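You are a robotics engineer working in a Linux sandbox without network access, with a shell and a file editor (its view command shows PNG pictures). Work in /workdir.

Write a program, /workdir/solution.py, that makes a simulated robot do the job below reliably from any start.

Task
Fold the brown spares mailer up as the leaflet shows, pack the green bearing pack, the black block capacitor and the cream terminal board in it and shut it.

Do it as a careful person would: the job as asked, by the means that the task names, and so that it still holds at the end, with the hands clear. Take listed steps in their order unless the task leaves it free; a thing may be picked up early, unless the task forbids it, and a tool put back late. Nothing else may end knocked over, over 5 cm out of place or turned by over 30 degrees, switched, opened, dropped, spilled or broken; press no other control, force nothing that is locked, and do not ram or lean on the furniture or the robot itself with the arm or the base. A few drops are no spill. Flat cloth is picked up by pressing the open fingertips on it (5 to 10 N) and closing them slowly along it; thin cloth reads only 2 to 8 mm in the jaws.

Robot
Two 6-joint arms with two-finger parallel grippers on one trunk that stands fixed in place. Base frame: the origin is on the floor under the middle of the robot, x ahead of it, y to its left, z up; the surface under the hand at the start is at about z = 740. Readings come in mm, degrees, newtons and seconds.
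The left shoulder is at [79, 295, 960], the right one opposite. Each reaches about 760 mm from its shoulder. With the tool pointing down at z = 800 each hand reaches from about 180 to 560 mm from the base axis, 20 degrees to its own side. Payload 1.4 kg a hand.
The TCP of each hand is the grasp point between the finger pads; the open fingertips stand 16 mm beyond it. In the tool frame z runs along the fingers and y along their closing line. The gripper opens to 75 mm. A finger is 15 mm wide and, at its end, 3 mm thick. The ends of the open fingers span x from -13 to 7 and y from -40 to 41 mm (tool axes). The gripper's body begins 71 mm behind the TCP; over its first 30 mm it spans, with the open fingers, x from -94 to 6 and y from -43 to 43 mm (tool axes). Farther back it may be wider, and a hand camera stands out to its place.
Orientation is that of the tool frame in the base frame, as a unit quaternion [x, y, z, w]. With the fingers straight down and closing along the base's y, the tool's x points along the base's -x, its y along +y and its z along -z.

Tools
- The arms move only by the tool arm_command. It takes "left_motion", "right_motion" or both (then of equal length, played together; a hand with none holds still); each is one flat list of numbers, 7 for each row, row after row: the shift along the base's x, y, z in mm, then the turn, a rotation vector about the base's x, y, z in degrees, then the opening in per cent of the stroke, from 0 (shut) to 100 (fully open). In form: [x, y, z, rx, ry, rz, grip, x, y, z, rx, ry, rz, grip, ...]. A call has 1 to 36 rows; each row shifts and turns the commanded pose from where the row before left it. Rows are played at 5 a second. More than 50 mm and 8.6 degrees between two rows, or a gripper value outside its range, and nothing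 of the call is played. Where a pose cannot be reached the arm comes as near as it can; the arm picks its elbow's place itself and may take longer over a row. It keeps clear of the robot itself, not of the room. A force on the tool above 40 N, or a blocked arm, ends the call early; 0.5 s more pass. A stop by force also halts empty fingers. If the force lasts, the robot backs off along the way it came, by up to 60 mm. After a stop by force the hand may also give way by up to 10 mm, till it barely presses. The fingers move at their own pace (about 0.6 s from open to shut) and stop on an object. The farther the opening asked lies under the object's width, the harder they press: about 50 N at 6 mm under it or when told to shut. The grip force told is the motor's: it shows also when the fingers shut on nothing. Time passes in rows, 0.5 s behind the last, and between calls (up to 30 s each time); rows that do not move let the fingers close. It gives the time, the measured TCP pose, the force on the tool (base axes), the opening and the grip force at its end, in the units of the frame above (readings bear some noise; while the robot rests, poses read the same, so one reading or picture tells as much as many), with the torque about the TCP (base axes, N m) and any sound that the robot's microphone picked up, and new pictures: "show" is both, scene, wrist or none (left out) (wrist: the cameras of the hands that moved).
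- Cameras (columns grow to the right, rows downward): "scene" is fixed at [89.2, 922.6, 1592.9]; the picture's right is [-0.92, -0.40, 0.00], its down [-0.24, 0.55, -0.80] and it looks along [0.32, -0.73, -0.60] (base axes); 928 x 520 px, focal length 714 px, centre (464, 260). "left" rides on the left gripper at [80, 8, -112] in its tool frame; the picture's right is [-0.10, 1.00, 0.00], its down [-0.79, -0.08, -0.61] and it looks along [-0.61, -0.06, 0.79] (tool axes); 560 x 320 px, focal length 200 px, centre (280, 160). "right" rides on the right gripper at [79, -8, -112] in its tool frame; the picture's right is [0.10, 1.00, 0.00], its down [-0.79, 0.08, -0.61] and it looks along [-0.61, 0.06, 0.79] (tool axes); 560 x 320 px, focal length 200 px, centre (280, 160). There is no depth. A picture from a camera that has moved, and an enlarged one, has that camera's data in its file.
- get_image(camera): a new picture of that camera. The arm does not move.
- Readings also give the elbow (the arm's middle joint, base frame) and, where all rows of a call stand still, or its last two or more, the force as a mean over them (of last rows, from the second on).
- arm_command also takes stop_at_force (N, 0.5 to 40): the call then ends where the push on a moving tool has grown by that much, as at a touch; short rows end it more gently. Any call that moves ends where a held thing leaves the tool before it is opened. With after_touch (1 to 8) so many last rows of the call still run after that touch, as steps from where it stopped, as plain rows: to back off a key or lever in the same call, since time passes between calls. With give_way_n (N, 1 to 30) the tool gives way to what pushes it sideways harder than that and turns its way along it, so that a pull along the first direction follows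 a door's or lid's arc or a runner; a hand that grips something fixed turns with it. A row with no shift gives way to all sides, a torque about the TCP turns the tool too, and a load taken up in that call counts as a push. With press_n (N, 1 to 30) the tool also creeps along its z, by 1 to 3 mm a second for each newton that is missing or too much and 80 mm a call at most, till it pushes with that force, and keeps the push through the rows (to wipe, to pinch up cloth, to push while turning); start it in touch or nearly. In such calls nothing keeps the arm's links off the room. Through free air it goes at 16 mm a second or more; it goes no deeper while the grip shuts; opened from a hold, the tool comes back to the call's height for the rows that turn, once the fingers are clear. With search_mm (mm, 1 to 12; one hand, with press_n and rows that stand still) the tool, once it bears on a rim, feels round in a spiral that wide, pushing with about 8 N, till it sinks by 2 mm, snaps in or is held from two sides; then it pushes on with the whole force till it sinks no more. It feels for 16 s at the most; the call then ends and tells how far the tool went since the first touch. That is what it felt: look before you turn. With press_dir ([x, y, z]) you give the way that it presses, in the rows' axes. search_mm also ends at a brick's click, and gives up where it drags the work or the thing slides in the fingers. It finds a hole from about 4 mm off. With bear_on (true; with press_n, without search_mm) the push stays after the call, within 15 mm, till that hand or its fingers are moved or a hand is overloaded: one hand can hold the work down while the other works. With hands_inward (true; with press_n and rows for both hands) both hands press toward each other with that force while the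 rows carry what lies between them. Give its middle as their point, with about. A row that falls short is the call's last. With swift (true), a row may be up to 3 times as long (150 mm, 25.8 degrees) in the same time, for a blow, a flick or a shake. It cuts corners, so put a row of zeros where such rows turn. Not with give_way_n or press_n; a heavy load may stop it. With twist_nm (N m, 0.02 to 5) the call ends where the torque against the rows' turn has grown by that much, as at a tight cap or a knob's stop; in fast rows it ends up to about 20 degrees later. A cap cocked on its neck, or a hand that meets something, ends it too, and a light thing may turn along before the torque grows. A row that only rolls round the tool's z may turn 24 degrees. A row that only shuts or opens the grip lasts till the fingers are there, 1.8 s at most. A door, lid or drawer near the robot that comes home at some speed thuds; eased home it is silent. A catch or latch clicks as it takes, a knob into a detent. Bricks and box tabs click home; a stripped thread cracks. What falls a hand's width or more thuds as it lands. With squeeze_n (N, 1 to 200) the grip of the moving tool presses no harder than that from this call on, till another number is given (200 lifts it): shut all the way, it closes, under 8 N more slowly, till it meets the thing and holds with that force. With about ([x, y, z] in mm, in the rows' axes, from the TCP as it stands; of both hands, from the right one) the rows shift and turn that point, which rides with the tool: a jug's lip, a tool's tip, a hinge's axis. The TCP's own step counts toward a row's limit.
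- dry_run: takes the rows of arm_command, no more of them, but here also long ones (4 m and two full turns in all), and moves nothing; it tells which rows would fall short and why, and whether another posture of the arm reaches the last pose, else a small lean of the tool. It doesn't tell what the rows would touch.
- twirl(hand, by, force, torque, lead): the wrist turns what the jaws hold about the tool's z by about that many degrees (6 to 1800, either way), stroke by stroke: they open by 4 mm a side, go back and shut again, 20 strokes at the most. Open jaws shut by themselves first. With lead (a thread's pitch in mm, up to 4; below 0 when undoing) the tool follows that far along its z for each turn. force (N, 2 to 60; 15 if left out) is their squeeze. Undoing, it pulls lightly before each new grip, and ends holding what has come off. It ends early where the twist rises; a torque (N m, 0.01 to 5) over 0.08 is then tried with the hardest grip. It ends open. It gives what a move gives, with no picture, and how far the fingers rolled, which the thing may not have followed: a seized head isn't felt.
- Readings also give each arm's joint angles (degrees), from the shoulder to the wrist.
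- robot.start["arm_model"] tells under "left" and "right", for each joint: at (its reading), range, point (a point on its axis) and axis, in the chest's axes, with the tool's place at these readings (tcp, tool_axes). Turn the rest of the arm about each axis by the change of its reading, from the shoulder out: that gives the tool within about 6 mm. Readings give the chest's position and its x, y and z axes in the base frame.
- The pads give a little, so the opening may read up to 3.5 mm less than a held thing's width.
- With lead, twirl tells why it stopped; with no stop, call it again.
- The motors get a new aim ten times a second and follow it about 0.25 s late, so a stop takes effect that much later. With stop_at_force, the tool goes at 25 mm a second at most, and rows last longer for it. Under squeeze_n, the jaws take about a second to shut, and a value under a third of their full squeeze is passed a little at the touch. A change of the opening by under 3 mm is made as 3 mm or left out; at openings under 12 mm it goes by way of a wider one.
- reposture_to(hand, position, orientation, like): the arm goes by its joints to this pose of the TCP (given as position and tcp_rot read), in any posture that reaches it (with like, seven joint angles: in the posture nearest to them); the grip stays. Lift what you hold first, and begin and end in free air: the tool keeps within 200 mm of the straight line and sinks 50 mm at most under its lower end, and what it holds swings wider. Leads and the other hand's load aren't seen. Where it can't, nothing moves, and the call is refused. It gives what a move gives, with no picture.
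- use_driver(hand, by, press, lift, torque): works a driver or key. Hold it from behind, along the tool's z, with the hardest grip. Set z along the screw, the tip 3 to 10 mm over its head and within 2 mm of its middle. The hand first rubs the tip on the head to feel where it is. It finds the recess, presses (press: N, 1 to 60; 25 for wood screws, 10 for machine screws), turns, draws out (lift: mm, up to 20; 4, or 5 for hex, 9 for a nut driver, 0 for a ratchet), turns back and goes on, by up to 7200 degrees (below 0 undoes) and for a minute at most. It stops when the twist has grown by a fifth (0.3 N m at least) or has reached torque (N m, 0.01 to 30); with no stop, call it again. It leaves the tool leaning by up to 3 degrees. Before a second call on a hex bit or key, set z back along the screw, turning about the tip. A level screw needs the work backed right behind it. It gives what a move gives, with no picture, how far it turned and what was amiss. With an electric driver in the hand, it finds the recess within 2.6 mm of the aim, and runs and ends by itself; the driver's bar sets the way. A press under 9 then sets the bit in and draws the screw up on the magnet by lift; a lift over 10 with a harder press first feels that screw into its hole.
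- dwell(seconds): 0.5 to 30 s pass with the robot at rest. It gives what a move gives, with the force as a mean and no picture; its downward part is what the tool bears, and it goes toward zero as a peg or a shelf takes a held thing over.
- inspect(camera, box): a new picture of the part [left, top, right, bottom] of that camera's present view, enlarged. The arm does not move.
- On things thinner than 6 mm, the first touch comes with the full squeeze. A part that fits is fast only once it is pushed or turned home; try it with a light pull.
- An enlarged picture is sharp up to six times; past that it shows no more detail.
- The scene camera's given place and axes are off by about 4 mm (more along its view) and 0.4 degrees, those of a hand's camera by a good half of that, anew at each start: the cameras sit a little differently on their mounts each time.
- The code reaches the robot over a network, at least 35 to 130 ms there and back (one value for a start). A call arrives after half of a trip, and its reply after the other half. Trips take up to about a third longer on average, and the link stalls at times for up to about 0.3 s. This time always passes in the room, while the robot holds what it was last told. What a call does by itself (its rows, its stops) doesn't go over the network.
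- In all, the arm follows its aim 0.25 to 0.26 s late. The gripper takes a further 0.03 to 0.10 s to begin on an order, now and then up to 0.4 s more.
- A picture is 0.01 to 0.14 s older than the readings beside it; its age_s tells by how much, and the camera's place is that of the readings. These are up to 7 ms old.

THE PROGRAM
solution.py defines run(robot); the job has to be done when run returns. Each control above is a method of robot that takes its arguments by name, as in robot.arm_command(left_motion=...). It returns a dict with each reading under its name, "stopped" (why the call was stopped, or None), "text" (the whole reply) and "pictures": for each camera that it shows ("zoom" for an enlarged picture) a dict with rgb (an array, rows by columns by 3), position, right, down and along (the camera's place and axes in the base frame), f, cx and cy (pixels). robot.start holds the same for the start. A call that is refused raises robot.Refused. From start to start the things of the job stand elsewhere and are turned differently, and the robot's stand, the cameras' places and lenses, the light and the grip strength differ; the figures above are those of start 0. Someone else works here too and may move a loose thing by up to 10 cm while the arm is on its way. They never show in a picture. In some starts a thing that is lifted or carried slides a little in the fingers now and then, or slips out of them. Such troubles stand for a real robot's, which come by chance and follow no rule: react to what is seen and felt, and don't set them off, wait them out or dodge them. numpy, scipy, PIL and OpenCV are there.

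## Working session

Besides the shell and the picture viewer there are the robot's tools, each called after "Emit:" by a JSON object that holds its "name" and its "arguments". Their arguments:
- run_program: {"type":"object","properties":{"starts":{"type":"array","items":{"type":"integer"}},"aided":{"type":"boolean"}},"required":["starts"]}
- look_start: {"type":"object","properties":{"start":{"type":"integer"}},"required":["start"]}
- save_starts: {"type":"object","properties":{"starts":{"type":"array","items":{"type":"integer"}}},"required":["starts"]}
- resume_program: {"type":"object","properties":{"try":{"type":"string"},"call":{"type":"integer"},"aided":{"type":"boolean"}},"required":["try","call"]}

Start 0 reads:
t: 0.0
left_position: [329.9, 216.7, 953.7]
left_tcp_rot: [0.003, 1.0, 0.004, -0.002]
left_wrist_force: [0.1, 0.0, 0.1]
left_torque: [-0.01, -0.02, 0.0]
left_finger_gap: 75.0
left_grip_force: 0.1
left_joint angles: [15.1, 12.0, 0.0, 97.3, 71.0, 90.4, 14.7]
left_elbow: [132.1, 280.0, 1218.0]
right_position: [312.9, -104.0, 955.1]
right_tcp_rot: [-0.005, 1.0, 0.002, -0.008]
right_wrist_force: [0.8, 0.2, -0.8]
right_torque: [0.05, -0.02, -0.01]
right_finger_gap: 75.0
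right_grip_force: 0.0
right_joint angles: [33.2, 19.3, 0.0, 87.8, 73.6, 89.4, 32.6]
right_elbow: [150.0, -240.8, 1208.9]
chest position: [0.1, -0.1, 960.1]
chest axes: [[1.0, 0.0, 0.0], [0.0, 1.0, 0.0], [0.0, 0.0, 1.0]]
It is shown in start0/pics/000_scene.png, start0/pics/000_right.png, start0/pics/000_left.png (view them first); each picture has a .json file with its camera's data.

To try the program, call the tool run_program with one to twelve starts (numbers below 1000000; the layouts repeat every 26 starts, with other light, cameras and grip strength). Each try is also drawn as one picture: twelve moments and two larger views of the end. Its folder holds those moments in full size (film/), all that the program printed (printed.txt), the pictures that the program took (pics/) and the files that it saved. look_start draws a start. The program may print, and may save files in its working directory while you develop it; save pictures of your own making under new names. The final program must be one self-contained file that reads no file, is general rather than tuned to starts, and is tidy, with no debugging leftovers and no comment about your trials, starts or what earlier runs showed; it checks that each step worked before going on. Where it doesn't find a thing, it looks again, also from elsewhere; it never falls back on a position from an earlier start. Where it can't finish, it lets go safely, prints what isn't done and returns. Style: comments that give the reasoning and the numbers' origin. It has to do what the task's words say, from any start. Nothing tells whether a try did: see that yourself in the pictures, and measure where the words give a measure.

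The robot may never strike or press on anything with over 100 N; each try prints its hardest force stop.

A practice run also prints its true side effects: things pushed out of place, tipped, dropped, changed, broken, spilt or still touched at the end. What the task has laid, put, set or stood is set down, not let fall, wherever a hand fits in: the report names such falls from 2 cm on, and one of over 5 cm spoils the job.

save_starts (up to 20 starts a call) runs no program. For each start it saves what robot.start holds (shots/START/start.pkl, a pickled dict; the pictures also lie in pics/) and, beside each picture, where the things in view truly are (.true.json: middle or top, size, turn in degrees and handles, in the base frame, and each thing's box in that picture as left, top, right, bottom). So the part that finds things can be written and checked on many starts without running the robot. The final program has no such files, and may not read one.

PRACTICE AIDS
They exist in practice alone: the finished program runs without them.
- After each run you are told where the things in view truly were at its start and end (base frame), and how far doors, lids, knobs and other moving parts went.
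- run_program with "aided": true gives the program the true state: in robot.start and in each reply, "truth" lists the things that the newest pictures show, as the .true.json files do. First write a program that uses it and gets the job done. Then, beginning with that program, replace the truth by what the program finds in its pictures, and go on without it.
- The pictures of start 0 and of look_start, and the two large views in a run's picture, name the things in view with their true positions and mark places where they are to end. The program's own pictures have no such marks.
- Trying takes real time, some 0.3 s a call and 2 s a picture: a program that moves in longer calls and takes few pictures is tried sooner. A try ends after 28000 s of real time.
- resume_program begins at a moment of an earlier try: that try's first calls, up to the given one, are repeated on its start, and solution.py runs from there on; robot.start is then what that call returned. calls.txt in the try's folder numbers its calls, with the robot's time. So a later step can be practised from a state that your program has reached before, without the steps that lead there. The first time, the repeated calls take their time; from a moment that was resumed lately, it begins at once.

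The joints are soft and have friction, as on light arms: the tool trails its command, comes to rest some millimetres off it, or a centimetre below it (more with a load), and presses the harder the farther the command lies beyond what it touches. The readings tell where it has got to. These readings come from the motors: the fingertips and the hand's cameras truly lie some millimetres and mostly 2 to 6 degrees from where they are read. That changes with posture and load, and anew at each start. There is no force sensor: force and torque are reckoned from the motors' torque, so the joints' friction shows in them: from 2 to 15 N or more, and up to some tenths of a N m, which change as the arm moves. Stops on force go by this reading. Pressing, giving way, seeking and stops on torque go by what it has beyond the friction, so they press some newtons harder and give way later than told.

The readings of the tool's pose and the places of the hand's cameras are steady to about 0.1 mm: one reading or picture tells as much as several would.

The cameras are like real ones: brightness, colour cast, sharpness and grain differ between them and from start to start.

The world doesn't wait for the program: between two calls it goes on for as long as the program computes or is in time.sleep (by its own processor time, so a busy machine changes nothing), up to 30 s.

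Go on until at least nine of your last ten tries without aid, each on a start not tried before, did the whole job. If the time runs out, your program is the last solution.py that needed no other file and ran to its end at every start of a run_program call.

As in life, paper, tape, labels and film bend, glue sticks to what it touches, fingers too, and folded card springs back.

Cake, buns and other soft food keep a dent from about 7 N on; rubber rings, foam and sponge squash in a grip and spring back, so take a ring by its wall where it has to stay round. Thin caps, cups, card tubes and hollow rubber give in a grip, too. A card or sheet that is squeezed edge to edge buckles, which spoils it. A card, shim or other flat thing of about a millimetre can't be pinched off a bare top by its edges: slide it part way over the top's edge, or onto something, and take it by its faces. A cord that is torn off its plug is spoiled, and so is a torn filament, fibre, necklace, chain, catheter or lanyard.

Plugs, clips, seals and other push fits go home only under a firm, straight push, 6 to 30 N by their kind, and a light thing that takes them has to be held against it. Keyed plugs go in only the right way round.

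```bash
cd /workdir; ls -laR . | head -50; cat start0/pics/*.json; nproc; free -g; python3 -V
```

```text
.:
total 16
drwxr-xr-x  4 agent agent 4096 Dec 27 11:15 .
drwxr-xr-x 22 root  root  4096 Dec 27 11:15 ..
drwxr-xr-x  2 agent agent 4096 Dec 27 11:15 pics
drwxr-xr-x  3 agent agent 4096 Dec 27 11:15 start0

./pics:
total 8
drwxr-xr-x 2 agent agent 4096 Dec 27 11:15 .
drwxr-xr-x 4 agent agent 4096 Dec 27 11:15 ..

./start0:
total 12
drwxr-xr-x 3 agent agent 4096 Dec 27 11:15 .
drwxr-xr-x 4 agent agent 4096 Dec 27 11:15 ..
drwxr-xr-x 2 agent agent 4096 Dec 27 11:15 pics

./start0/pics:
total 1236
drwxr-xr-x 2 agent agent   4096 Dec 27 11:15 .
drwxr-xr-x 3 agent agent   4096 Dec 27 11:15 ..
-rw-r--r-- 1 agent agent    197 Jan  1  1970 000_left.json
-rw-r--r-- 1 agent agent 294532 Jan  1  1970 000_left.png
-rw-r--r-- 1 agent agent    194 Jan  1  1970 000_right.json
-rw-r--r-- 1 agent agent 241151 Jan  1  1970 000_right.png
-rw-r--r-- 1 agent agent    195 Jan  1  1970 000_scene.json
-rw-r--r-- 1 agent agent 707797 Jan  1  1970 000_scene.png
{"position": [251.8, 224.1, 1065.8], "right": [0.1041, 0.9945, 0.0065], "down": [0.7882, -0.0865, 0.6093], "along": [0.6066, -0.0583, -0.7929], "f": 199.9, "cx": 280.0, "cy": 160.0, "age_s": 0.043}{"position": [235.4, -112.4, 1068.7], "right": [-0.109, 0.994, 0.0037], "down": [0.7954, 0.085, 0.6002], "along": [0.5962, 0.0684, -0.7999], "f": 199.9, "cx": 280.0, "cy": 160.0, "age_s": 0.047}{"position": [89.2, 922.6, 1592.9], "right": [-0.9156, -0.402, 0.0], "down": [-0.2422, 0.5517, -0.7981], "along": [0.3208, -0.7308, -0.6025], "f": 714.3, "cx": 464.0, "cy": 260.0, "age_s": 0.113}2
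               total        used        free      shared  buff/cache   available
Mem:               3           0           3           0           0           3
Swap:              0           0           0
Python 3.13.15
```

View /workdir/start0/pics/000_scene.png

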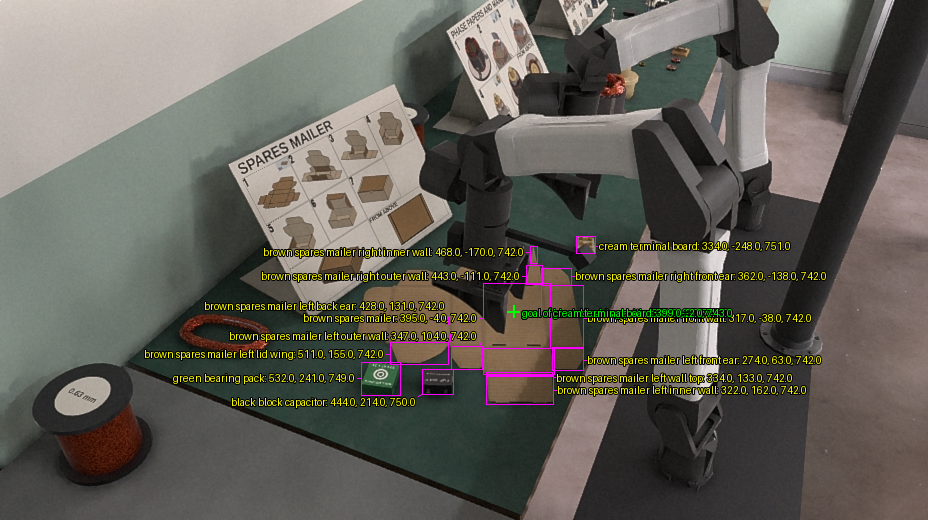

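View /workdir/start0/pics/000_right.png

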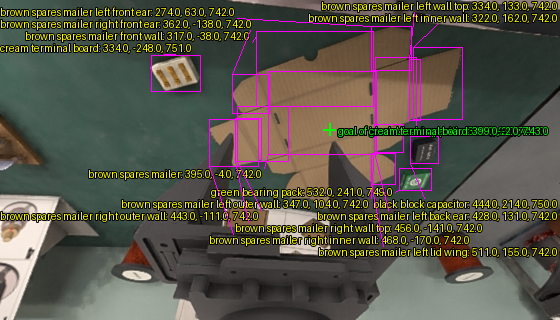

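View /workdir/start0/pics/000_left.png

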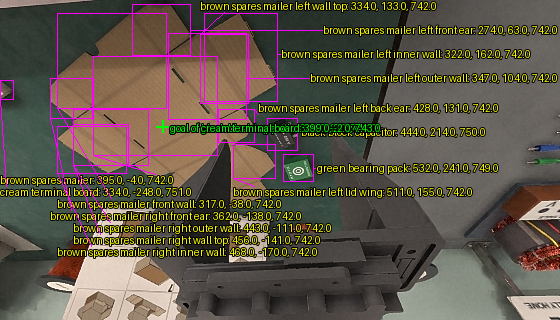

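Emit:
{"name": "save_starts", "arguments": {"starts": [0,1,2,3,4,5,6,7,8,9,10,11,12,13,14,15,16,17,18,19]}}

```text
shots/0: start.pkl, pics/000_scene.true.json, pics/000_right.true.json, pics/000_left.true.json
shots/1: start.pkl, pics/000_scene.true.json, pics/000_right.true.json, pics/000_left.true.json
shots/2: start.pkl, pics/000_scene.true.json, pics/000_right.true.json, pics/000_left.true.json
shots/3: start.pkl, pics/000_scene.true.json, pics/000_right.true.json, pics/000_left.true.json
shots/4: start.pkl, pics/000_scene.true.json, pics/000_right.true.json, pics/000_left.true.json
shots/5: start.pkl, pics/000_scene.true.json, pics/000_right.true.json, pics/000_left.true.json
shots/6: start.pkl, pics/000_scene.true.json, pics/000_right.true.json, pics/000_left.true.json
shots/7: start.pkl, pics/000_scene.true.json, pics/000_right.true.json, pics/000_left.true.json
shots/8: start.pkl, pics/000_scene.true.json, pics/000_right.true.json, pics/000_left.true.json
shots/9: start.pkl, pics/000_scene.true.json, pics/000_right.true.json, pics/000_left.true.json
shots/10: start.pkl, pics/000_scene.true.json, pics/000_right.true.json, pics/000_left.true.json
shots/11: start.pkl, pics/000_scene.true.json, pics/000_right.true.json, pics/000_left.true.json
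shots/12: start.pkl, pics/000_scene.true.json, pics/000_right.true.json, pics/000_left.true.json
shots/13: start.pkl, pics/000_scene.true.json, pics/000_right.true.json, pics/000_left.true.json
shots/14: start.pkl, pics/000_scene.true.json, pics/000_right.true.json, pics/000_left.true.json
shots/15: start.pkl, pics/000_scene.true.json, pics/000_right.true.json, pics/000_left.true.json
shots/16: start.pkl, pics/000_scene.true.json, pics/000_right.true.json, pics/000_left.true.json
shots/17: start.pkl, pics/000_scene.true.json, pics/000_right.true.json, pics/000_left.true.json
shots/18: start.pkl, pics/000_scene.true.json, pics/000_right.true.json, pics/000_left.true.json
shots/19: start.pkl, pics/000_scene.true.json, pics/000_right.true.json, pics/000_left.true.json
```

Emit:
{"name": "save_starts", "arguments": {"starts": [20,21,22,23,24,25]}}

```text
shots/20: start.pkl, pics/000_scene.true.json, pics/000_right.true.json, pics/000_left.true.json
shots/21: start.pkl, pics/000_scene.true.json, pics/000_right.true.json, pics/000_left.true.json
shots/22: start.pkl, pics/000_scene.true.json, pics/000_right.true.json, pics/000_left.true.json
shots/23: start.pkl, pics/000_scene.true.json, pics/000_right.true.json, pics/000_left.true.json
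shots/24: start.pkl, pics/000_scene.true.json, pics/000_right.true.json, pics/000_left.true.json
shots/25: start.pkl, pics/000_scene.true.json, pics/000_right.true.json, pics/000_left.true.json
```

```bash
cd /workdir; ls shots/0 shots/0/pics; cat shots/0/pics/000_scene.true.json; echo; python3 -c "
import pickle
d=pickle.load(open('shots/0/start.pkl','rb'))
for k,v in d.items():
    if k=='pictures':
        for c,p in v.items(): print(c,{a:(b if a!='rgb' else b.shape) for a,b in p.items()})
    else: print(k,':',v)
"; pip list 2>/dev/null
```

```text
shots/0:
pics
start.pkl

shots/0/pics:
000_left.json
000_left.png
000_left.true.json
000_right.json
000_right.png
000_right.true.json
000_scene.json
000_scene.png
000_scene.true.json
{"time_s": 0.0, "things": [{"name": "brown spares mailer", "centre": [395.0, -4.0, 742.0], "size": [176.0, 113.0, 3.0], "yaw": -66.0, "tilt": 0, "foot_top_z": [740.0, 743.0], "box": [483, 283, 550, 348]}, {"name": "green bearing pack", "centre": [532.0, 241.0, 749.0], "size": [50.0, 50.0, 18.0], "yaw": 15.0, "tilt": 0, "foot_top_z": [740.0, 758.0], "box": [361, 362, 400, 395]}, {"name": "brown spares mailer inside", "top": [399.0, -2.0, 743.0], "size": [132.0, 86.0], "yaw": -66.0}, {"name": "black block capacitor", "centre": [444.0, 214.0, 750.0], "size": [47.0, 42.0, 21.0], "yaw": 22.0, "tilt": 0, "foot_top_z": [740.0, 761.0], "box": [422, 369, 453, 394]}, {"name": "cream terminal board", "centre": [334.0, -248.0, 751.0], "size": [56.0, 36.0, 23.0], "yaw": -71.0, "tilt": 0, "foot_top_z": [740.0, 763.0], "box": [576, 236, 595, 253]}, {"name": "brown spares mailer left inner wall", "centre": [322.0, 162.0, 742.0], "handles": [[313.0, 181.0, 742.0]], "moves": "turns", "axis": [0.91, 0.4, 0.0], "pivot": [333.0, 136.0, 742.0], "now": -0.0, "shut_open":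 [90.0, 0.0], "box": [486, 375, 553, 404]}, {"name": "brown spares mailer front wall", "centre": [317.0, -38.0, 742.0], "moves": "turns", "axis": [-0.4, 0.91, 0.0], "pivot": [343.0, -27.0, 742.0], "now": -0.0, "shut_open": [90.0, 0.0], "box": [541, 285, 583, 348]}, {"name": "brown spares mailer right front ear", "centre": [362.0, -138.0, 742.0], "handles": [[374.0, -155.0, 742.0]], "moves": "turns", "axis": [-0.91, -0.4, 0.0], "pivot": [350.0, -116.0, 742.0], "now": -0.0, "shut_open": [90.0, 0.0], "box": [541, 268, 571, 285]}, {"name": "brown spares mailer left wall top", "centre": [334.0, 133.0, 742.0], "moves": "turns", "axis": [0.91, 0.4, 0.0], "pivot": [336.0, 130.0, 742.0], "now": -0.0, "shut_open": [90.0, 0.0], "box": [486, 372, 552, 376]}, {"name": "brown spares mailer left outer wall", "centre": [347.0, 104.0, 742.0], "moves": "turns", "axis": [0.91, 0.4, 0.0], "pivot": [359.0, 77.0, 742.0], "now": -0.0, "shut_open": [90.0, 0.0], "box": [483, 348, 554, 374]}, {"name": "brown spares mailer left back ear", "centre": [428.0, 131.0, 742.0], "handles": [[416.0, 147.0, 742.0]], "moves": "turns", "axis": [0.91, 0.4, 0.0], "pivot": [440.0, 109.0, 742.0], "now": -0.0, "shut_open": [90.0, 0.0], "box": [451, 346, 482, 369]}, {"name": "brown spares mailer right outer wall", "centre": [443.0, -111.0, 742.0], "moves": "turns", "axis": [-0.91, -0.4, 0.0], "pivot": [431.0, -85.0, 742.0], "now": -0.0, "shut_open": [90.0, 0.0], "box": [526, 265, 542, 284]}, {"name": "brown spares mailer right wall top", "centre": [456.0, -141.0, 742.0], "moves": "turns", "axis": [-0.91, -0.4, 0.0], "pivot": [454.0, -138.0, 742.0], "now": -0.0, "shut_open": [90.0, 0.0]}, {"name": "brown spares mailer left front ear", "centre": [274.0, 63.0, 742.0], "handles": [[269.0, 82.0, 742.0]], "moves": "turns",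 "axis": [0.91, 0.4, 0.0], "pivot": [282.0, 39.0, 742.0], "now": -0.0, "shut_open": [90.0, 0.0], "box": [552, 347, 583, 370]}, {"name": "brown spares mailer right inner wall", "centre": [468.0, -170.0, 742.0], "handles": [[477.0, -189.0, 742.0]], "moves": "turns", "axis": [-0.91, -0.4, 0.0], "pivot": [457.0, -144.0, 742.0], "now": -0.0, "shut_open": [90.0, 0.0], "box": [530, 246, 537, 263]}, {"name": "brown spares mailer left lid wing", "centre": [511.0, 155.0, 742.0], "handles": [[514.0, 178.0, 742.0]], "moves": "turns", "axis": [0.91, 0.4, 0.0], "pivot": [517.0, 135.0, 742.0], "now": -0.0, "shut_open": [90.0, 0.0], "box": [390, 342, 448, 364]}]}
stopped : None
text : t: 0.0
left_position: [329.9, 216.7, 953.7]
left_tcp_rot: [0.003, 1.0, 0.004, -0.002]
left_wrist_force: [0.1, 0.0, 0.1]
left_torque: [-0.01, -0.02, 0.0]
left_finger_gap: 75.0
left_grip_force: 0.1
left_joint angles: [15.1, 12.0, 0.0, 97.3, 71.0, 90.4, 14.7]
left_elbow: [132.1, 280.0, 1218.0]
right_position: [312.9, -104.0, 955.1]
right_tcp_rot: [-0.005, 1.0, 0.002, -0.008]
right_wrist_force: [0.8, 0.2, -0.8]
right_torque: [0.05, -0.02, -0.01]
right_finger_gap: 75.0
right_grip_force: 0.0
right_joint angles: [33.2, 19.3, 0.0, 87.8, 73.6, 89.4, 32.6]
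right_elbow: [150.0, -240.8, 1208.9]
chest position: [0.1, -0.1, 960.1]
chest axes: [[1.0, 0.0, 0.0], [0.0, 1.0, 0.0], [0.0, 0.0, 1.0]]
t : 0.0
left_position : [329.9, 216.7, 953.7]
left_tcp_rot : [0.003, 1.0, 0.004, -0.002]
left_wrist_force : [0.1, 0.0, 0.1]
left_torque : [-0.01, -0.02, 0.0]
left_finger_gap : 75.0
left_grip_force : 0.1
left_joint angles : [15.1, 12.0, 0.0, 97.3, 71.0, 90.4, 14.7]
left_elbow : [132.1, 280.0, 1218.0]
right_position : [312.9, -104.0, 955.1]
right_tcp_rot : [-0.005, 1.0, 0.002, -0.008]
right_wrist_force : [0.8, 0.2, -0.8]
right_torque : [0.05, -0.02, -0.01]
right_finger_gap : 75.0
right_grip_force : 0.0
right_joint angles : [33.2, 19.3, 0.0, 87.8, 73.6, 89.4, 32.6]
right_elbow : [150.0, -240.8, 1208.9]
chest position : [0.1, -0.1, 960.1]
chest axes : [[1.0, 0.0, 0.0], [0.0, 1.0, 0.0], [0.0, 0.0, 1.0]]
scene {'position': array([  89.2,  922.6, 1592.9]), 'right': array([-0.9156, -0.402 ,  0.    ]), 'down': array([-0.2422,  0.5517, -0.7981]), 'along': array([ 0.3208, -0.7308, -0.6025]), 'f': 714.3, 'cx': 464.0, 'cy': 260.0, 'age_s': 0.113, 'rgb': (520, 928, 3)}
right {'position': array([ 235.4, -112.4, 1068.7]), 'right': array([-0.109 ,  0.994 ,  0.0037]), 'down': array([0.7954, 0.085 , 0.6002]), 'along': array([ 0.5962,  0.0684, -0.7999]), 'f': 199.9, 'cx': 280.0, 'cy': 160.0, 'age_s': 0.047, 'rgb': (320, 560, 3)}
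left {'position': array([ 251.8,  224.1, 1065.8]), 'right': array([0.1041, 0.9945, 0.0065]), 'down': array([ 0.7882, -0.0865,  0.6093]), 'along': array([ 0.6066, -0.0583, -0.7929]), 'f': 199.9, 'cx': 280.0, 'cy': 160.0, 'age_s': 0.043, 'rgb': (320, 560, 3)}
arm_model : {'left': {'at': [15.13, 12.04, 0.0, 97.27, 70.99, 90.37, 14.7], 'range': [[-148.0, 173.0], [-88.0, 118.0], [0.0, 0.0], [2.0, 175.0], [-88.0, 88.0], [2.0, 178.0], [-118.0, 118.0]], 'point': [[60.0, 300.0, -40.9], [79.3, 294.8, 0.0], [79.3, 294.8, 0.0], [132.4, 280.4, 258.2], [374.8, 214.9, 233.8], [412.6, 204.7, 159.6], [374.3, 215.2, 124.5]], 'axis': [[0.0, 0.0, -1.0], [0.261, 0.9653, 0.0], [0.0, 0.0, 0.0], [0.261, 0.9653, 0.0], [0.261, 0.9653, 0.0], [0.9653, -0.261, -0.0051], [0.0032, -0.0075, 1.0]], 'slides': [False, False, False, False, False, False, False], 'tcp': [329.9, 216.6, -6.3], 'tool_axes': [[-1.0, 0.0075, 0.0033], [0.0075, 0.9999, 0.0075], [-0.0032, 0.0075, -1.0]]}, 'right': {'at': [33.2, 19.27, 0.0, 87.78, 73.63, 89.38, 32.58], 'range': [[-148.0, 173.0], [-88.0, 118.0], [0.0, 0.0], [2.0, 175.0], [-88.0, 88.0], [2.0, 178.0], [-118.0, 118.0]], 'point': [[60.0, -300.0, -40.9], [76.7, -289.0, 0.0], [76.7, -289.0, 0.0], [149.6, -241.3, 249.2], [360.4, -103.4, 234.7], [392.7, -82.3, 160.2], [359.1, -103.9, 125.4]], 'axis': [[0.0, 0.0, 1.0], [-0.5475, 0.8368, 0.0], [0.0, 0.0, 0.0], [-0.5475, 0.8368, 0.0], [-0.5475, 0.8368, 0.0], [-0.8367, -0.5475, 0.0119], [-0.0159, 0.0025, -0.9999]], 'slides': [False, False, False, False, False, False, False], 'tcp': [313.0, -104.0, -4.9], 'tool_axes': [[-0.9998, -0.0107, 0.0158], [-0.0107, 0.9999, 0.0027], [-0.0159, 0.0025, -0.9999]]}}
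```

View /workdir/shots/0/pics/000_scene.png

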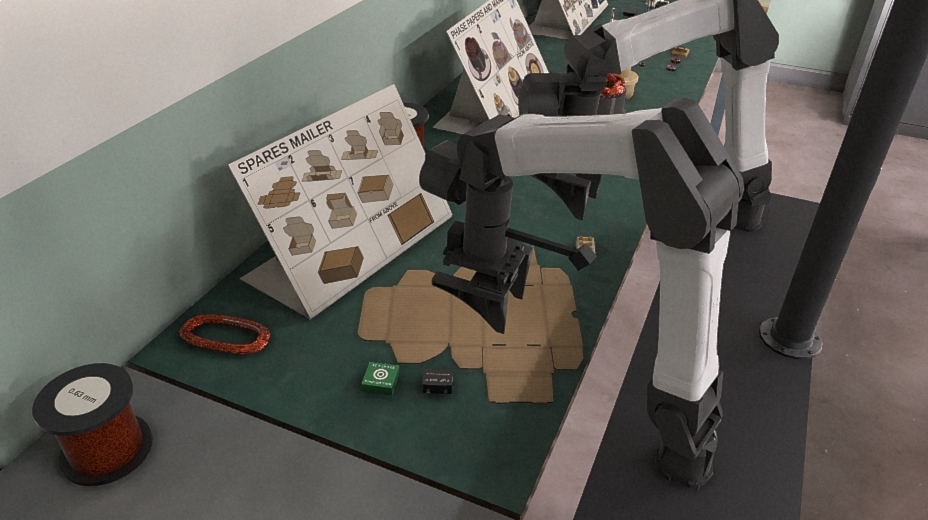

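```bash
cd /workdir; mkdir -p tmp; python3 -c "
import json,pickle,numpy as np
from PIL import Image
for s in range(26):
    T={}
    for c in ['scene','left','right']:
        for t in json.load(open(f'shots/{s}/pics/000_{c}.true.json'))['things']:
            T[t['name']]=t
    d=pickle.load(open(f'shots/{s}/start.pkl','rb'))
    print('---',s,d['left_position'],d['right_position'],d['scene']['position'],d['scene']['f'],d['left']['f'],d['right']['f'], d['text'].split('\n')[-2])
    for n,t in T.items():
        if 'size' in t: print('   ',n,t.get('centre',t.get('top')),t['size'],t['yaw'],t.get('foot_top_z'))
for k in range(0,26,9):
    W=Image.new('RGB',(3*620,3*348))
    for i,s in enumerate(range(k,min(26,k+9))):
        W.paste(Image.open(f'shots/{s}/pics/000_scene.png').resize((620,348)),((i%3)*620,(i//3)*348))
    W.save(f'tmp/sc{k}.png')
"
cat > solution.py <<'E'
def run(robot):
    r=robot.inspect(camera='scene',box=[220,80,460,320])
    r=robot.inspect(camera='scene',box=[230,130,340,260])
    r=robot.inspect(camera='scene',box=[310,90,440,230])
    r=robot.inspect(camera='scene',box=[270,170,440,300])
    r=robot.inspect(camera='scene',box=[350,240,600,410])
    print(r['text'])
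    print(r.keys())
E
```

```text
Traceback (most recent call last):
  File "<string>", line 10, in <module>
    print('---',s,d['left_position'],d['right_position'],d['scene']['position'],d['scene']['f'],d['left']['f'],d['right']['f'], d['text'].split('\n')[-2])
                                                         ~^^^^^^^^^
KeyError: 'scene'
```

Emit:
{"name": "run_program", "arguments": {"starts": [0], "aided": true}}

```text
start 0: the program ran to its end; ended at 1 s after 5 calls; force stops 0; side effects: none; picture: runs/003_start0/film.png
truly, at the start (base frame, mm): brown spares mailer middle [395.0, -4.0, 742.0], turned -66.0 degrees; green bearing pack middle [532.0, 241.0, 749.0], turned 15.0 degrees; brown spares mailer inside top [399.0, -2.0, 743.0], turned -66.0 degrees; black block capacitor middle [444.0, 214.0, 750.0], turned 22.0 degrees; cream terminal board middle [334.0, -248.0, 751.0], turned -71.0 degrees; brown spares mailer left inner wall middle [322.0, 162.0, 742.0], turned to -0.0 degrees (shut 90.0, open 0.0); brown spares mailer front wall middle [317.0, -38.0, 742.0], turned to -0.0 degrees (shut 90.0, open 0.0); brown spares mailer right front ear middle [362.0, -138.0, 742.0], turned to -0.0 degrees (shut 90.0, open 0.0); brown spares mailer left wall top middle [334.0, 133.0, 742.0], turned to -0.0 degrees (shut 90.0, open 0.0); brown spares mailer left outer wall middle [347.0, 104.0, 742.0], turned to -0.0 degrees (shut 90.0, open 0.0); brown spares mailer left back ear middle [428.0, 131.0, 742.0], turned to -0.0 degrees (shut 90.0, open 0.0); brown spares mailer right outer wall middle [443.0, -111.0, 742.0], turned to -0.0 degrees (shut 90.0, open 0.0); brown spares mailer right wall top middle [456.0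, -141.0, 742.0], turned to -0.0 degrees (shut 90.0, open 0.0); brown spares mailer left front ear middle [274.0, 63.0, 742.0], turned to -0.0 degrees (shut 90.0, open 0.0); brown spares mailer right inner wall middle [468.0, -170.0, 742.0], turned to -0.0 degrees (shut 90.0, open 0.0); brown spares mailer left lid wing middle [511.0, 155.0, 742.0], turned to -0.0 degrees (shut 90.0, open 0.0)
truly, at the end (base frame, mm): brown spares mailer middle [395.0, -4.0, 742.0], turned -66.0 degrees; green bearing pack middle [532.0, 241.0, 749.0], turned 15.0 degrees; brown spares mailer inside top [399.0, -2.0, 743.0], turned -66.0 degrees; black block capacitor middle [444.0, 214.0, 750.0], turned 22.0 degrees; cream terminal board middle [334.0, -248.0, 751.0], turned -71.0 degrees; brown spares mailer left inner wall middle [322.0, 162.0, 742.0], turned to -0.0 degrees (shut 90.0, open 0.0); brown spares mailer front wall middle [317.0, -38.0, 742.0], turned to -0.0 degrees (shut 90.0, open 0.0); brown spares mailer right front ear middle [362.0, -138.0, 742.0], turned to -0.0 degrees (shut 90.0, open 0.0); brown spares mailer left wall top middle [334.0, 133.0, 742.0], turned to -0.0 degrees (shut 90.0, open 0.0); brown spares mailer left outer wall middle [347.0, 104.0, 742.0], turned to -0.0 degrees (shut 90.0, open 0.0); brown spares mailer left back ear middle [428.0, 131.0, 742.0], turned to -0.0 degrees (shut 90.0, open 0.0); brown spares mailer right outer wall middle [443.0, -111.0, 742.0], turned to -0.0 degrees (shut 90.0, open 0.0); brown spares mailer right wall top middle [456.0, -141.0, 742.0], turned to -0.0 degrees (shut 90.0, open 0.0); brown spares mailer left front ear middle [274.0, 63.0, 742.0], turned to -0.0 degrees (shut 90.0, open 0.0); brown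 spares mailer right inner wall middle [468.0, -170.0, 742.0], turned to -0.0 degrees (shut 90.0, open 0.0); brown spares mailer left lid wing middle [511.0, 155.0, 742.0], turned to -0.0 degrees (shut 90.0, open 0.0)
truly, parts that move: brown spares mailer left inner wall turns from 90 (shut) to 0 (open) degrees: -0 at the start, -0 to -0 on the way, -0 at the end; brown spares mailer front wall turns from 90 (shut) to 0 (open) degrees: -0 at the start, -0 to -0 on the way, -0 at the end; brown spares mailer right front ear turns from 90 (shut) to 0 (open) degrees: -0 at the start, -0 to -0 on the way, -0 at the end; brown spares mailer left wall top turns from 90 (shut) to 0 (open) degrees: -0 at the start, -0 to -0 on the way, -0 at the end; brown spares mailer left outer wall turns from 90 (shut) to 0 (open) degrees: -0 at the start, -0 to -0 on the way, -0 at the end; brown spares mailer left back ear turns from 90 (shut) to 0 (open) degrees: -0 at the start, -0 to -0 on the way, -0 at the end; brown spares mailer right outer wall turns from 90 (shut) to 0 (open) degrees: -0 at the start, -0 to -0 on the way, -0 at the end; brown spares mailer right wall top turns from 90 (shut) to 0 (open) degrees: -0 at the start, -0 to -0 on the way, -0 at the end
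3.06 times; it has an f, cx and cy of its own
dict_keys(['stopped', 'text', '3.06 times; it has an f, cx and cy of its own', 'truth', 'pictures'])
```

```bash
cd /workdir; ls -R runs | head -50; cat runs/003_start0/calls.txt; python3 -c "
import pickle
d=pickle.load(open('shots/0/start.pkl','rb'));print(d.keys())"; python3 -c "
import json,pickle,numpy as np
from PIL import Image
for s in range(26):
    T={}
    for c in ['scene','left','right']:
        for t in json.load(open(f'shots/{s}/pics/000_{c}.true.json'))['things']:
            T[t['name']]=t
    d=pickle.load(open(f'shots/{s}/start.pkl','rb'))
    P=d['pictures']
    print('---',s,d['left_position'],d['right_position'],P['scene']['position'],P['scene']['f'],P['left']['f'],P['right']['f'], d['chest position'])
    for n,t in T.items():
        if 'size' in t: print('   ',n,t.get('centre',t.get('top')),t['size'],t['yaw'],t.get('foot_top_z'))
for k in range(0,26,9):
    W=Image.new('RGB',(3*620,3*348))
    for i,s in enumerate(range(k,min(26,k+9))):
        W.paste(Image.open(f'shots/{s}/pics/000_scene.png').resize((620,348)),((i%3)*620,(i//3)*348))
    W.save(f'tmp/sc{k}.png')
"
```

```text
runs:
003_start0

runs/003_start0:
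calls.txt
film
film.png
pics
printed.txt
solution.py

runs/003_start0/film:
00_0s.png
01_0s.png
02_0s.png
03_0s.png
04_0s.png
05_0s.png
06_1s.png
07_1s.png
08_1s.png
09_1s.png
10_1s.png
11_1s.png

runs/003_start0/pics:
000_left.json
000_left.png
000_right.json
000_right.png
000_scene.json
000_scene.png
001_zoom.json
001_zoom.png
002_zoom.json
002_zoom.png
003_zoom.json
003_zoom.png
004_zoom.json
004_zoom.png
005_zoom.json
005_zoom.png
1 0.1 s inspect
2 0.3 s inspect
3 0.4 s inspect
4 0.5 s inspect
5 0.6 s inspect
dict_keys(['stopped', 'text', 't', 'left_position', 'left_tcp_rot', 'left_wrist_force', 'left_torque', 'left_finger_gap', 'left_grip_force', 'left_joint angles', 'left_elbow', 'right_position', 'right_tcp_rot', 'right_wrist_force', 'right_torque', 'right_finger_gap', 'right_grip_force', 'right_joint angles', 'right_elbow', 'chest position', 'chest axes', 'pictures', 'arm_model'])
--- 0 [329.9, 216.7, 953.7] [312.9, -104.0, 955.1] [  89.2  922.6 1592.9] 714.3 199.9 199.9 [0.1, -0.1, 960.1]
    brown spares mailer [395.0, -4.0, 742.0] [176.0, 113.0, 3.0] -66.0 [740.0, 743.0]
    green bearing pack [532.0, 241.0, 749.0] [50.0, 50.0, 18.0] 15.0 [740.0, 758.0]
    brown spares mailer inside [399.0, -2.0, 743.0] [132.0, 86.0] -66.0 None
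    black block capacitor [444.0, 214.0, 750.0] [47.0, 42.0, 21.0] 22.0 [740.0, 761.0]
    cream terminal board [334.0, -248.0, 751.0] [56.0, 36.0, 23.0] -71.0 [740.0, 763.0]
--- 1 [311.4, 112.5, 955.7] [301.3, -137.1, 955.2] [ 192.7 -750.8 1422.1] 684.9 199.9 199.9 [0.1, -0.1, 959.9]
    brown spares mailer [431.0, -9.0, 742.0] [176.0, 113.0, 3.0] -158.0 [740.0, 743.0]
    green bearing pack [389.0, 268.0, 749.0] [50.0, 50.0, 18.0] -34.0 [740.0, 758.0]
    brown spares mailer inside [433.0, -13.0, 743.0] [132.0, 86.0] -158.0 None
    black block capacitor [547.0, 202.0, 750.0] [47.0, 42.0, 21.0] 5.0 [740.0, 761.0]
    cream terminal board [363.0, -365.0, 751.0] [56.0, 36.0, 23.0] 88.0 [740.0, 763.0]
--- 2 [258.9, 78.7, 987.6] [312.8, -110.9, 955.0] [ 291.2 -577.9 1522.7] 580.5 199.9 199.9 [0.0, 0.0, 960.1]
    brown spares mailer [451.0, -120.0, 742.0] [176.0, 113.0, 3.0] -14.0 [740.0, 743.0]
    green bearing pack [427.0, 248.0, 749.0] [50.0, 50.0, 18.0] -97.0 [740.0, 758.0]
    brown spares mailer inside [451.0, -116.0, 743.0] [132.0, 86.0] -14.0 None
    black block capacitor [525.0, 331.0, 750.0] [47.0, 42.0, 21.0] -167.0 [740.0, 761.0]
    cream terminal board [408.0, -276.0, 751.0] [56.0, 36.0, 23.0] -122.0 [740.0, 763.0]
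--- 3 [302.9, 138.7, 982.5] [302.9, -135.0, 1017.2] [ 155.  -912.8 1781.2] 714.3 199.9 199.9 [-0.2, -0.0, 960.1]
    brown spares mailer [348.0, -19.0, 742.0] [176.0, 113.0, 3.0] 146.0 [740.0, 743.0]
    green bearing pack [305.0, 221.0, 749.0] [50.0, 50.0, 18.0] 139.0 [740.0, 758.0]
    brown spares mailer inside [346.0, -22.0, 743.0] [132.0, 86.0] 146.0 None
    black block capacitor [423.0, 243.0, 750.0] [47.0, 42.0, 21.0] -169.0 [740.0, 761.0]
    cream terminal board [347.0, -373.0, 751.0] [56.0, 36.0, 23.0] -84.0 [740.0, 763.0]
--- 4 [303.0, 321.2, 972.8] [268.6, 8.9, 950.9] [   6.  1106.7 1664.5] 714.3 199.9 199.9 [0.1, -0.1, 959.8]
    brown spares mailer [433.0, 158.0, 741.0] [176.0, 113.0, 3.0] -63.0 [740.0, 743.0]
    green bearing pack [382.0, 499.0, 749.0] [50.0, 50.0, 18.0] -166.0 [740.0, 758.0]
    brown spares mailer inside [436.0, 160.0, 743.0] [132.0, 86.0] -63.0 None
    black block capacitor [509.0, 398.0, 750.0] [47.0, 42.0, 21.0] -1.0 [740.0, 761.0]
    cream terminal board [585.0, -76.0, 751.0] [56.0, 36.0, 23.0] -67.0 [740.0, 763.0]
--- 5 [307.3, 286.3, 974.4] [268.4, -18.7, 955.6] [ 209.5 -660.  1865.3] 714.3 199.9 199.9 [0.0, -0.0, 960.0]
    brown spares mailer [412.0, 86.0, 742.0] [176.0, 113.0, 3.0] -84.0 [740.0, 743.0]
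    green bearing pack [565.0, 330.0, 749.0] [50.0, 50.0, 18.0] -128.0 [740.0, 758.0]
    brown spares mailer inside [416.0, 87.0, 743.0] [132.0, 86.0] -84.0 None
    black block capacitor [476.0, 472.0, 750.0] [47.0, 42.0, 21.0] -70.0 [740.0, 761.0]
    cream terminal board [504.0, -232.0, 751.0] [56.0, 36.0, 23.0] 81.0 [740.0, 763.0]
--- 6 [240.7, 489.4, 991.2] [268.7, -51.1, 954.7] [ 301.5  698.  1591.3] 578.0 199.9 199.9 [0.1, 0.1, 960.0]
    brown spares mailer [523.0, 24.0, 742.0] [176.0, 113.0, 3.0] 159.0 [740.0, 743.0]
    green bearing pack [461.0, 350.0, 749.0] [50.0, 50.0, 18.0] -74.0 [740.0, 758.0]
    brown spares mailer inside [521.0, 21.0, 743.0] [132.0, 86.0] 159.0 None
    black block capacitor [563.0, 289.0, 750.0] [47.0, 42.0, 21.0] 106.0 [740.0, 761.0]
    cream terminal board [535.0, -274.0, 751.0] [56.0, 36.0, 23.0] -119.0 [740.0, 763.0]
--- 7 [328.4, 216.3, 955.0] [269.6, -15.8, 956.1] [  48.8  867.4 1345.3] 647.3 199.9 199.9 [0.1, -0.0, 960.0]
    brown spares mailer [446.0, 5.0, 742.0] [176.0, 113.0, 3.0] -40.0 [740.0, 743.0]
    green bearing pack [331.0, 467.0, 749.0] [50.0, 50.0, 18.0] -127.0 [740.0, 758.0]
    brown spares mailer inside [449.0, 8.0, 743.0] [132.0, 86.0] -40.0 None
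    black block capacitor [511.0, 346.0, 750.0] [47.0, 42.0, 21.0] -160.0 [740.0, 761.0]
    cream terminal board [403.0, -174.0, 751.0] [56.0, 36.0, 23.0] 160.0 [740.0, 763.0]
--- 8 [290.2, 268.8, 1019.2] [267.7, -44.7, 1000.5] [ 299.7  699.8 1505.2] 545.3 199.9 199.9 [-0.1, -0.1, 959.9]
    brown spares mailer [455.0, 140.0, 741.0] [176.0, 113.0, 3.0] -75.0 [740.0, 743.0]
    green bearing pack [524.0, 402.0, 749.0] [50.0, 50.0, 18.0] -60.0 [740.0, 758.0]
    brown spares mailer inside [459.0, 141.0, 743.0] [132.0, 86.0] -75.0 None
    black block capacitor [607.0, 270.0, 753.0] [47.0, 42.0, 21.0] 19.0 [743.0, 764.0]
    cream terminal board [482.0, -217.0, 751.0] [56.0, 36.0, 23.0] 110.0 [740.0, 763.0]
--- 9 [273.4, 339.5, 1011.1] [270.3, 7.0, 956.0] [ 198.  -223.9 1751. ] 485.5 199.9 199.9 [0.1, -0.1, 960.1]
    brown spares mailer [405.0, 148.0, 742.0] [176.0, 113.0, 3.0] -166.0 [740.0, 743.0]
    green bearing pack [332.0, 437.0, 749.0] [50.0, 50.0, 18.0] 170.0 [740.0, 758.0]
    brown spares mailer inside [405.0, 144.0, 743.0] [132.0, 86.0] -166.0 None
    black block capacitor [499.0, 367.0, 750.0] [47.0, 42.0, 21.0] -144.0 [740.0, 761.0]
    cream terminal board [266.0, -216.0, 751.0] [56.0, 36.0, 23.0] -49.0 [740.0, 763.0]
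--- 10 [314.1, 314.2, 954.6] [267.8, -45.5, 954.5] [ 241.9 1080.4 1642. ] 714.3 199.9 199.9 [-0.1, 0.1, 959.9]
    brown spares mailer [477.0, 99.0, 742.0] [176.0, 113.0, 3.0] -27.0 [740.0, 743.0]
    green bearing pack [406.0, 392.0, 749.0] [50.0, 50.0, 18.0] -137.0 [740.0, 758.0]
    brown spares mailer inside [478.0, 103.0, 743.0] [132.0, 86.0] -27.0 None
    black block capacitor [385.0, 309.0, 750.0] [47.0, 42.0, 21.0] 103.0 [740.0, 761.0]
    cream terminal board [509.0, -210.0, 751.0] [56.0, 36.0, 23.0] -132.0 [740.0, 763.0]
--- 11 [317.0, 297.8, 1000.7] [266.2, -49.7, 949.9] [ 417.2  690.1 1563.7] 531.1 199.9 199.9 [0.0, -0.2, 960.0]
    brown spares mailer [435.0, 146.0, 741.0] [176.0, 113.0, 3.0] -99.0 [740.0, 743.0]
    green bearing pack [474.0, 382.0, 749.0] [50.0, 50.0, 18.0] 94.0 [740.0, 758.0]
    brown spares mailer inside [439.0, 145.0, 743.0] [132.0, 86.0] -99.0 None
    black block capacitor [624.0, 225.0, 753.0] [47.0, 42.0, 21.0] 132.0 [743.0, 764.0]
    cream terminal board [526.0, -251.0, 751.0] [56.0, 36.0, 23.0] -37.0 [740.0, 763.0]
--- 12 [227.5, 499.2, 1022.9] [269.7, -41.2, 954.7] [ 339.2  738.4 1579.4] 617.6 199.9 199.9 [0.1, 0.1, 960.0]
    brown spares mailer [495.0, 103.0, 742.0] [176.0, 113.0, 3.0] 153.0 [740.0, 743.0]
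    green bearing pack [553.0, 259.0, 749.0] [50.0, 50.0, 18.0] 148.0 [740.0, 758.0]
    brown spares mailer inside [493.0, 99.0, 743.0] [132.0, 86.0] 153.0 None
    black block capacitor [654.0, 366.0, 750.0] [47.0, 42.0, 21.0] 177.0 [740.0, 761.0]
    cream terminal board [433.0, -316.0, 751.0] [56.0, 36.0, 23.0] 155.0 [740.0, 763.0]
--- 13 [328.2, 220.2, 954.7] [269.0, -70.8, 1015.4] [ 217.6 -611.9 1470.7] 693.6 199.9 199.9 [0.1, -0.0, 959.9]
    brown spares mailer [408.0, 33.0, 742.0] [176.0, 113.0, 3.0] -70.0 [740.0, 743.0]
    green bearing pack [488.0, 294.0, 749.0] [50.0, 50.0, 18.0] -94.0 [740.0, 758.0]
    brown spares mailer inside [411.0, 34.0, 743.0] [132.0, 86.0] -70.0 None
    black block capacitor [391.0, 344.0, 750.0] [47.0, 42.0, 21.0] -33.0 [740.0, 761.0]
    cream terminal board [475.0, -297.0, 751.0] [56.0, 36.0, 23.0] 77.0 [740.0, 763.0]
--- 14 [338.6, 505.3, 952.8] [347.0, -184.4, 950.3] [ 288.3  656.3 1615.4] 663.7 199.9 199.9 [0.1, -0.1, 960.0]
    brown spares mailer [420.0, -68.0, 741.0] [176.0, 113.0, 3.0] -85.0 [740.0, 743.0]
    green bearing pack [546.0, 211.0, 749.0] [50.0, 50.0, 18.0] 168.0 [740.0, 758.0]
    brown spares mailer inside [424.0, -67.0, 743.0] [132.0, 86.0] -85.0 None
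    black block capacitor [446.0, 210.0, 750.0] [47.0, 42.0, 21.0] 162.0 [740.0, 761.0]
    cream terminal board [537.0, -393.0, 751.0] [56.0, 36.0, 23.0] 99.0 [740.0, 763.0]
--- 15 [320.3, 232.8, 989.1] [268.5, -53.5, 978.6] [  36.1  955.6 1647.4] 714.3 199.9 199.9 [-0.0, 0.0, 960.1]
    brown spares mailer [395.0, 125.0, 742.0] [176.0, 113.0, 3.0] -71.0 [740.0, 743.0]
    green bearing pack [389.0, 307.0, 752.0] [50.0, 50.0, 18.0] 154.0 [743.0, 761.0]
    brown spares mailer inside [399.0, 126.0, 743.0] [132.0, 86.0] -71.0 None
    black block capacitor [506.0, 294.0, 753.0] [47.0, 42.0, 21.0] 8.0 [743.0, 764.0]
    cream terminal board [355.0, -271.0, 751.0] [56.0, 36.0, 23.0] -39.0 [740.0, 763.0]
--- 16 [316.8, 239.1, 1014.7] [270.2, -25.9, 954.6] [-177.8 1171.4 1931.8] 714.3 199.9 199.9 [-0.1, -0.1, 959.9]
    brown spares mailer [380.0, 100.0, 742.0] [176.0, 113.0, 3.0] -111.0 [740.0, 743.0]
    green bearing pack [540.0, 225.0, 749.0] [50.0, 50.0, 18.0] -122.0 [740.0, 758.0]
    brown spares mailer inside [384.0, 99.0, 743.0] [132.0, 86.0] -111.0 None
    black block capacitor [589.0, 393.0, 750.0] [47.0, 42.0, 21.0] 100.0 [740.0, 761.0]
    cream terminal board [489.0, -236.0, 751.0] [56.0, 36.0, 23.0] 22.0 [740.0, 763.0]
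--- 17 [239.5, 482.1, 999.1] [267.6, -57.0, 954.6] [ 200.2 -547.3 1592.5] 595.3 199.9 199.9 [-0.1, 0.2, 960.0]
    brown spares mailer [493.0, 22.0, 742.0] [176.0, 113.0, 3.0] -141.0 [740.0, 743.0]
    green bearing pack [439.0, 220.0, 749.0] [50.0, 50.0, 18.0] -101.0 [740.0, 758.0]
    brown spares mailer inside [495.0, 19.0, 743.0] [132.0, 86.0] -141.0 None
    black block capacitor [455.0, 365.0, 750.0] [47.0, 42.0, 21.0] 79.0 [740.0, 761.0]
    cream terminal board [405.0, -330.0, 751.0] [56.0, 36.0, 23.0] -33.0 [740.0, 763.0]
--- 18 [276.1, 446.7, 1019.8] [302.9, -135.4, 992.2] [ 401.7 -817.2 1411.3] 571.4 199.9 199.9 [0.0, -0.0, 959.9]
    brown spares mailer [469.0, -72.0, 741.0] [176.0, 113.0, 3.0] -87.0 [740.0, 743.0]
    green bearing pack [523.0, 262.0, 749.0] [50.0, 50.0, 18.0] -70.0 [740.0, 758.0]
    brown spares mailer inside [473.0, -72.0, 743.0] [132.0, 86.0] -87.0 None
    black block capacitor [696.0, 104.0, 750.0] [47.0, 42.0, 21.0] 13.0 [740.0, 761.0]
    cream terminal board [407.0, -386.0, 751.0] [56.0, 36.0, 23.0] -152.0 [740.0, 763.0]
--- 19 [347.4, 189.4, 954.9] [260.8, -77.3, 976.6] [  -60.8 -1015.9  1576.1] 714.3 199.9 199.9 [0.1, 0.0, 960.0]
    brown spares mailer [408.0, 32.0, 742.0] [176.0, 113.0, 3.0] -153.0 [740.0, 743.0]
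    green bearing pack [306.0, 298.0, 749.0] [50.0, 50.0, 18.0] -29.0 [740.0, 758.0]
    brown spares mailer inside [410.0, 28.0, 743.0] [132.0, 86.0] -153.0 None
    black block capacitor [524.0, 265.0, 750.0] [47.0, 42.0, 21.0] 73.0 [740.0, 761.0]
    cream terminal board [317.0, -369.0, 751.0] [56.0, 36.0, 23.0] -3.0 [740.0, 763.0]
--- 20 [376.6, 222.8, 954.5] [259.6, -74.7, 977.3] [ 298.3 -689.6 1384.4] 671.7 199.9 199.9 [-0.1, 0.1, 959.9]
    brown spares mailer [345.0, 20.0, 742.0] [176.0, 113.0, 3.0] -46.0 [740.0, 743.0]
    green bearing pack [375.0, 310.0, 749.0] [50.0, 50.0, 18.0] 134.0 [740.0, 758.0]
    brown spares mailer inside [348.0, 23.0, 743.0] [132.0, 86.0] -46.0 None
    black block capacitor [259.0, 279.0, 750.0] [47.0, 42.0, 21.0] -80.0 [740.0, 761.0]
    cream terminal board [345.0, -245.0, 751.0] [56.0, 36.0, 23.0] 30.0 [740.0, 763.0]
--- 21 [319.7, 232.0, 999.8] [269.1, -46.2, 954.7] [  97.9  690.2 1464.4] 666.9 199.9 199.9 [0.1, -0.1, 959.9]
    brown spares mailer [417.0, 68.0, 742.0] [176.0, 113.0, 3.0] -74.0 [740.0, 743.0]
    green bearing pack [324.0, 344.0, 749.0] [50.0, 50.0, 18.0] -179.0 [740.0, 758.0]
    brown spares mailer inside [421.0, 69.0, 743.0] [132.0, 86.0] -74.0 None
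    black block capacitor [467.0, 368.0, 750.0] [47.0, 42.0, 21.0] -173.0 [740.0, 761.0]
    cream terminal board [501.0, -198.0, 751.0] [56.0, 36.0, 23.0] -19.0 [740.0, 763.0]
--- 22 [328.6, 291.8, 989.4] [269.9, 7.8, 951.2] [  34.1 1058.3 1549.4] 714.3 199.9 199.9 [0.0, -0.1, 959.7]
    brown spares mailer [359.0, 154.0, 742.0] [176.0, 113.0, 3.0] -94.0 [740.0, 743.0]
    green bearing pack [386.0, 357.0, 752.0] [50.0, 50.0, 18.0] 35.0 [743.0, 761.0]
    brown spares mailer inside [363.0, 154.0, 743.0] [132.0, 86.0] -94.0 None
    black block capacitor [274.0, 348.0, 750.0] [47.0, 42.0, 21.0] 35.0 [740.0, 761.0]
    cream terminal board [505.0, -191.0, 751.0] [56.0, 36.0, 23.0] -138.0 [740.0, 763.0]
--- 23 [322.8, 228.9, 954.2] [260.8, -68.8, 989.2] [ 181.5 -616.4 1427.7] 714.3 199.9 199.9 [0.0, 0.1, 960.0]
    brown spares mailer [413.0, -8.0, 742.0] [176.0, 113.0, 3.0] 4.0 [740.0, 743.0]
    green bearing pack [275.0, 357.0, 749.0] [50.0, 50.0, 18.0] -93.0 [740.0, 758.0]
    brown spares mailer inside [412.0, -4.0, 743.0] [132.0, 86.0] 4.0 None
    black block capacitor [489.0, 311.0, 750.0] [47.0, 42.0, 21.0] -102.0 [740.0, 761.0]
    cream terminal board [519.0, -186.0, 751.0] [56.0, 36.0, 23.0] -67.0 [740.0, 763.0]
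--- 24 [275.6, 448.3, 951.8] [306.7, -127.3, 955.1] [ 247.2  598.4 1611. ] 656.7 199.9 199.9 [-0.1, 0.2, 959.9]
    brown spares mailer [499.0, -73.0, 742.0] [176.0, 113.0, 3.0] 59.0 [740.0, 743.0]
    green bearing pack [474.0, 231.0, 749.0] [50.0, 50.0, 18.0] 51.0 [740.0, 758.0]
    brown spares mailer inside [496.0, -71.0, 743.0] [132.0, 86.0] 59.0 None
    black block capacitor [620.0, 203.0, 750.0] [47.0, 42.0, 21.0] -24.0 [740.0, 761.0]
    cream terminal board [536.0, -452.0, 751.0] [56.0, 36.0, 23.0] 161.0 [740.0, 763.0]
--- 25 [287.6, 173.2, 1004.6] [299.5, -145.0, 979.7] [ 185.   972.6 1656.8] 714.3 199.9 199.9 [0.0, 0.1, 960.0]
    brown spares mailer [440.0, -17.0, 742.0] [176.0, 113.0, 3.0] -27.0 [740.0, 743.0]
    green bearing pack [367.0, 289.0, 749.0] [50.0, 50.0, 18.0] -93.0 [740.0, 758.0]
    brown spares mailer inside [441.0, -14.0, 743.0] [132.0, 86.0] -27.0 None
    black block capacitor [348.0, 192.0, 750.0] [47.0, 42.0, 21.0] -147.0 [740.0, 761.0]
    cream terminal board [439.0, -350.0, 751.0] [56.0, 36.0, 23.0] 49.0 [740.0, 763.0]
```

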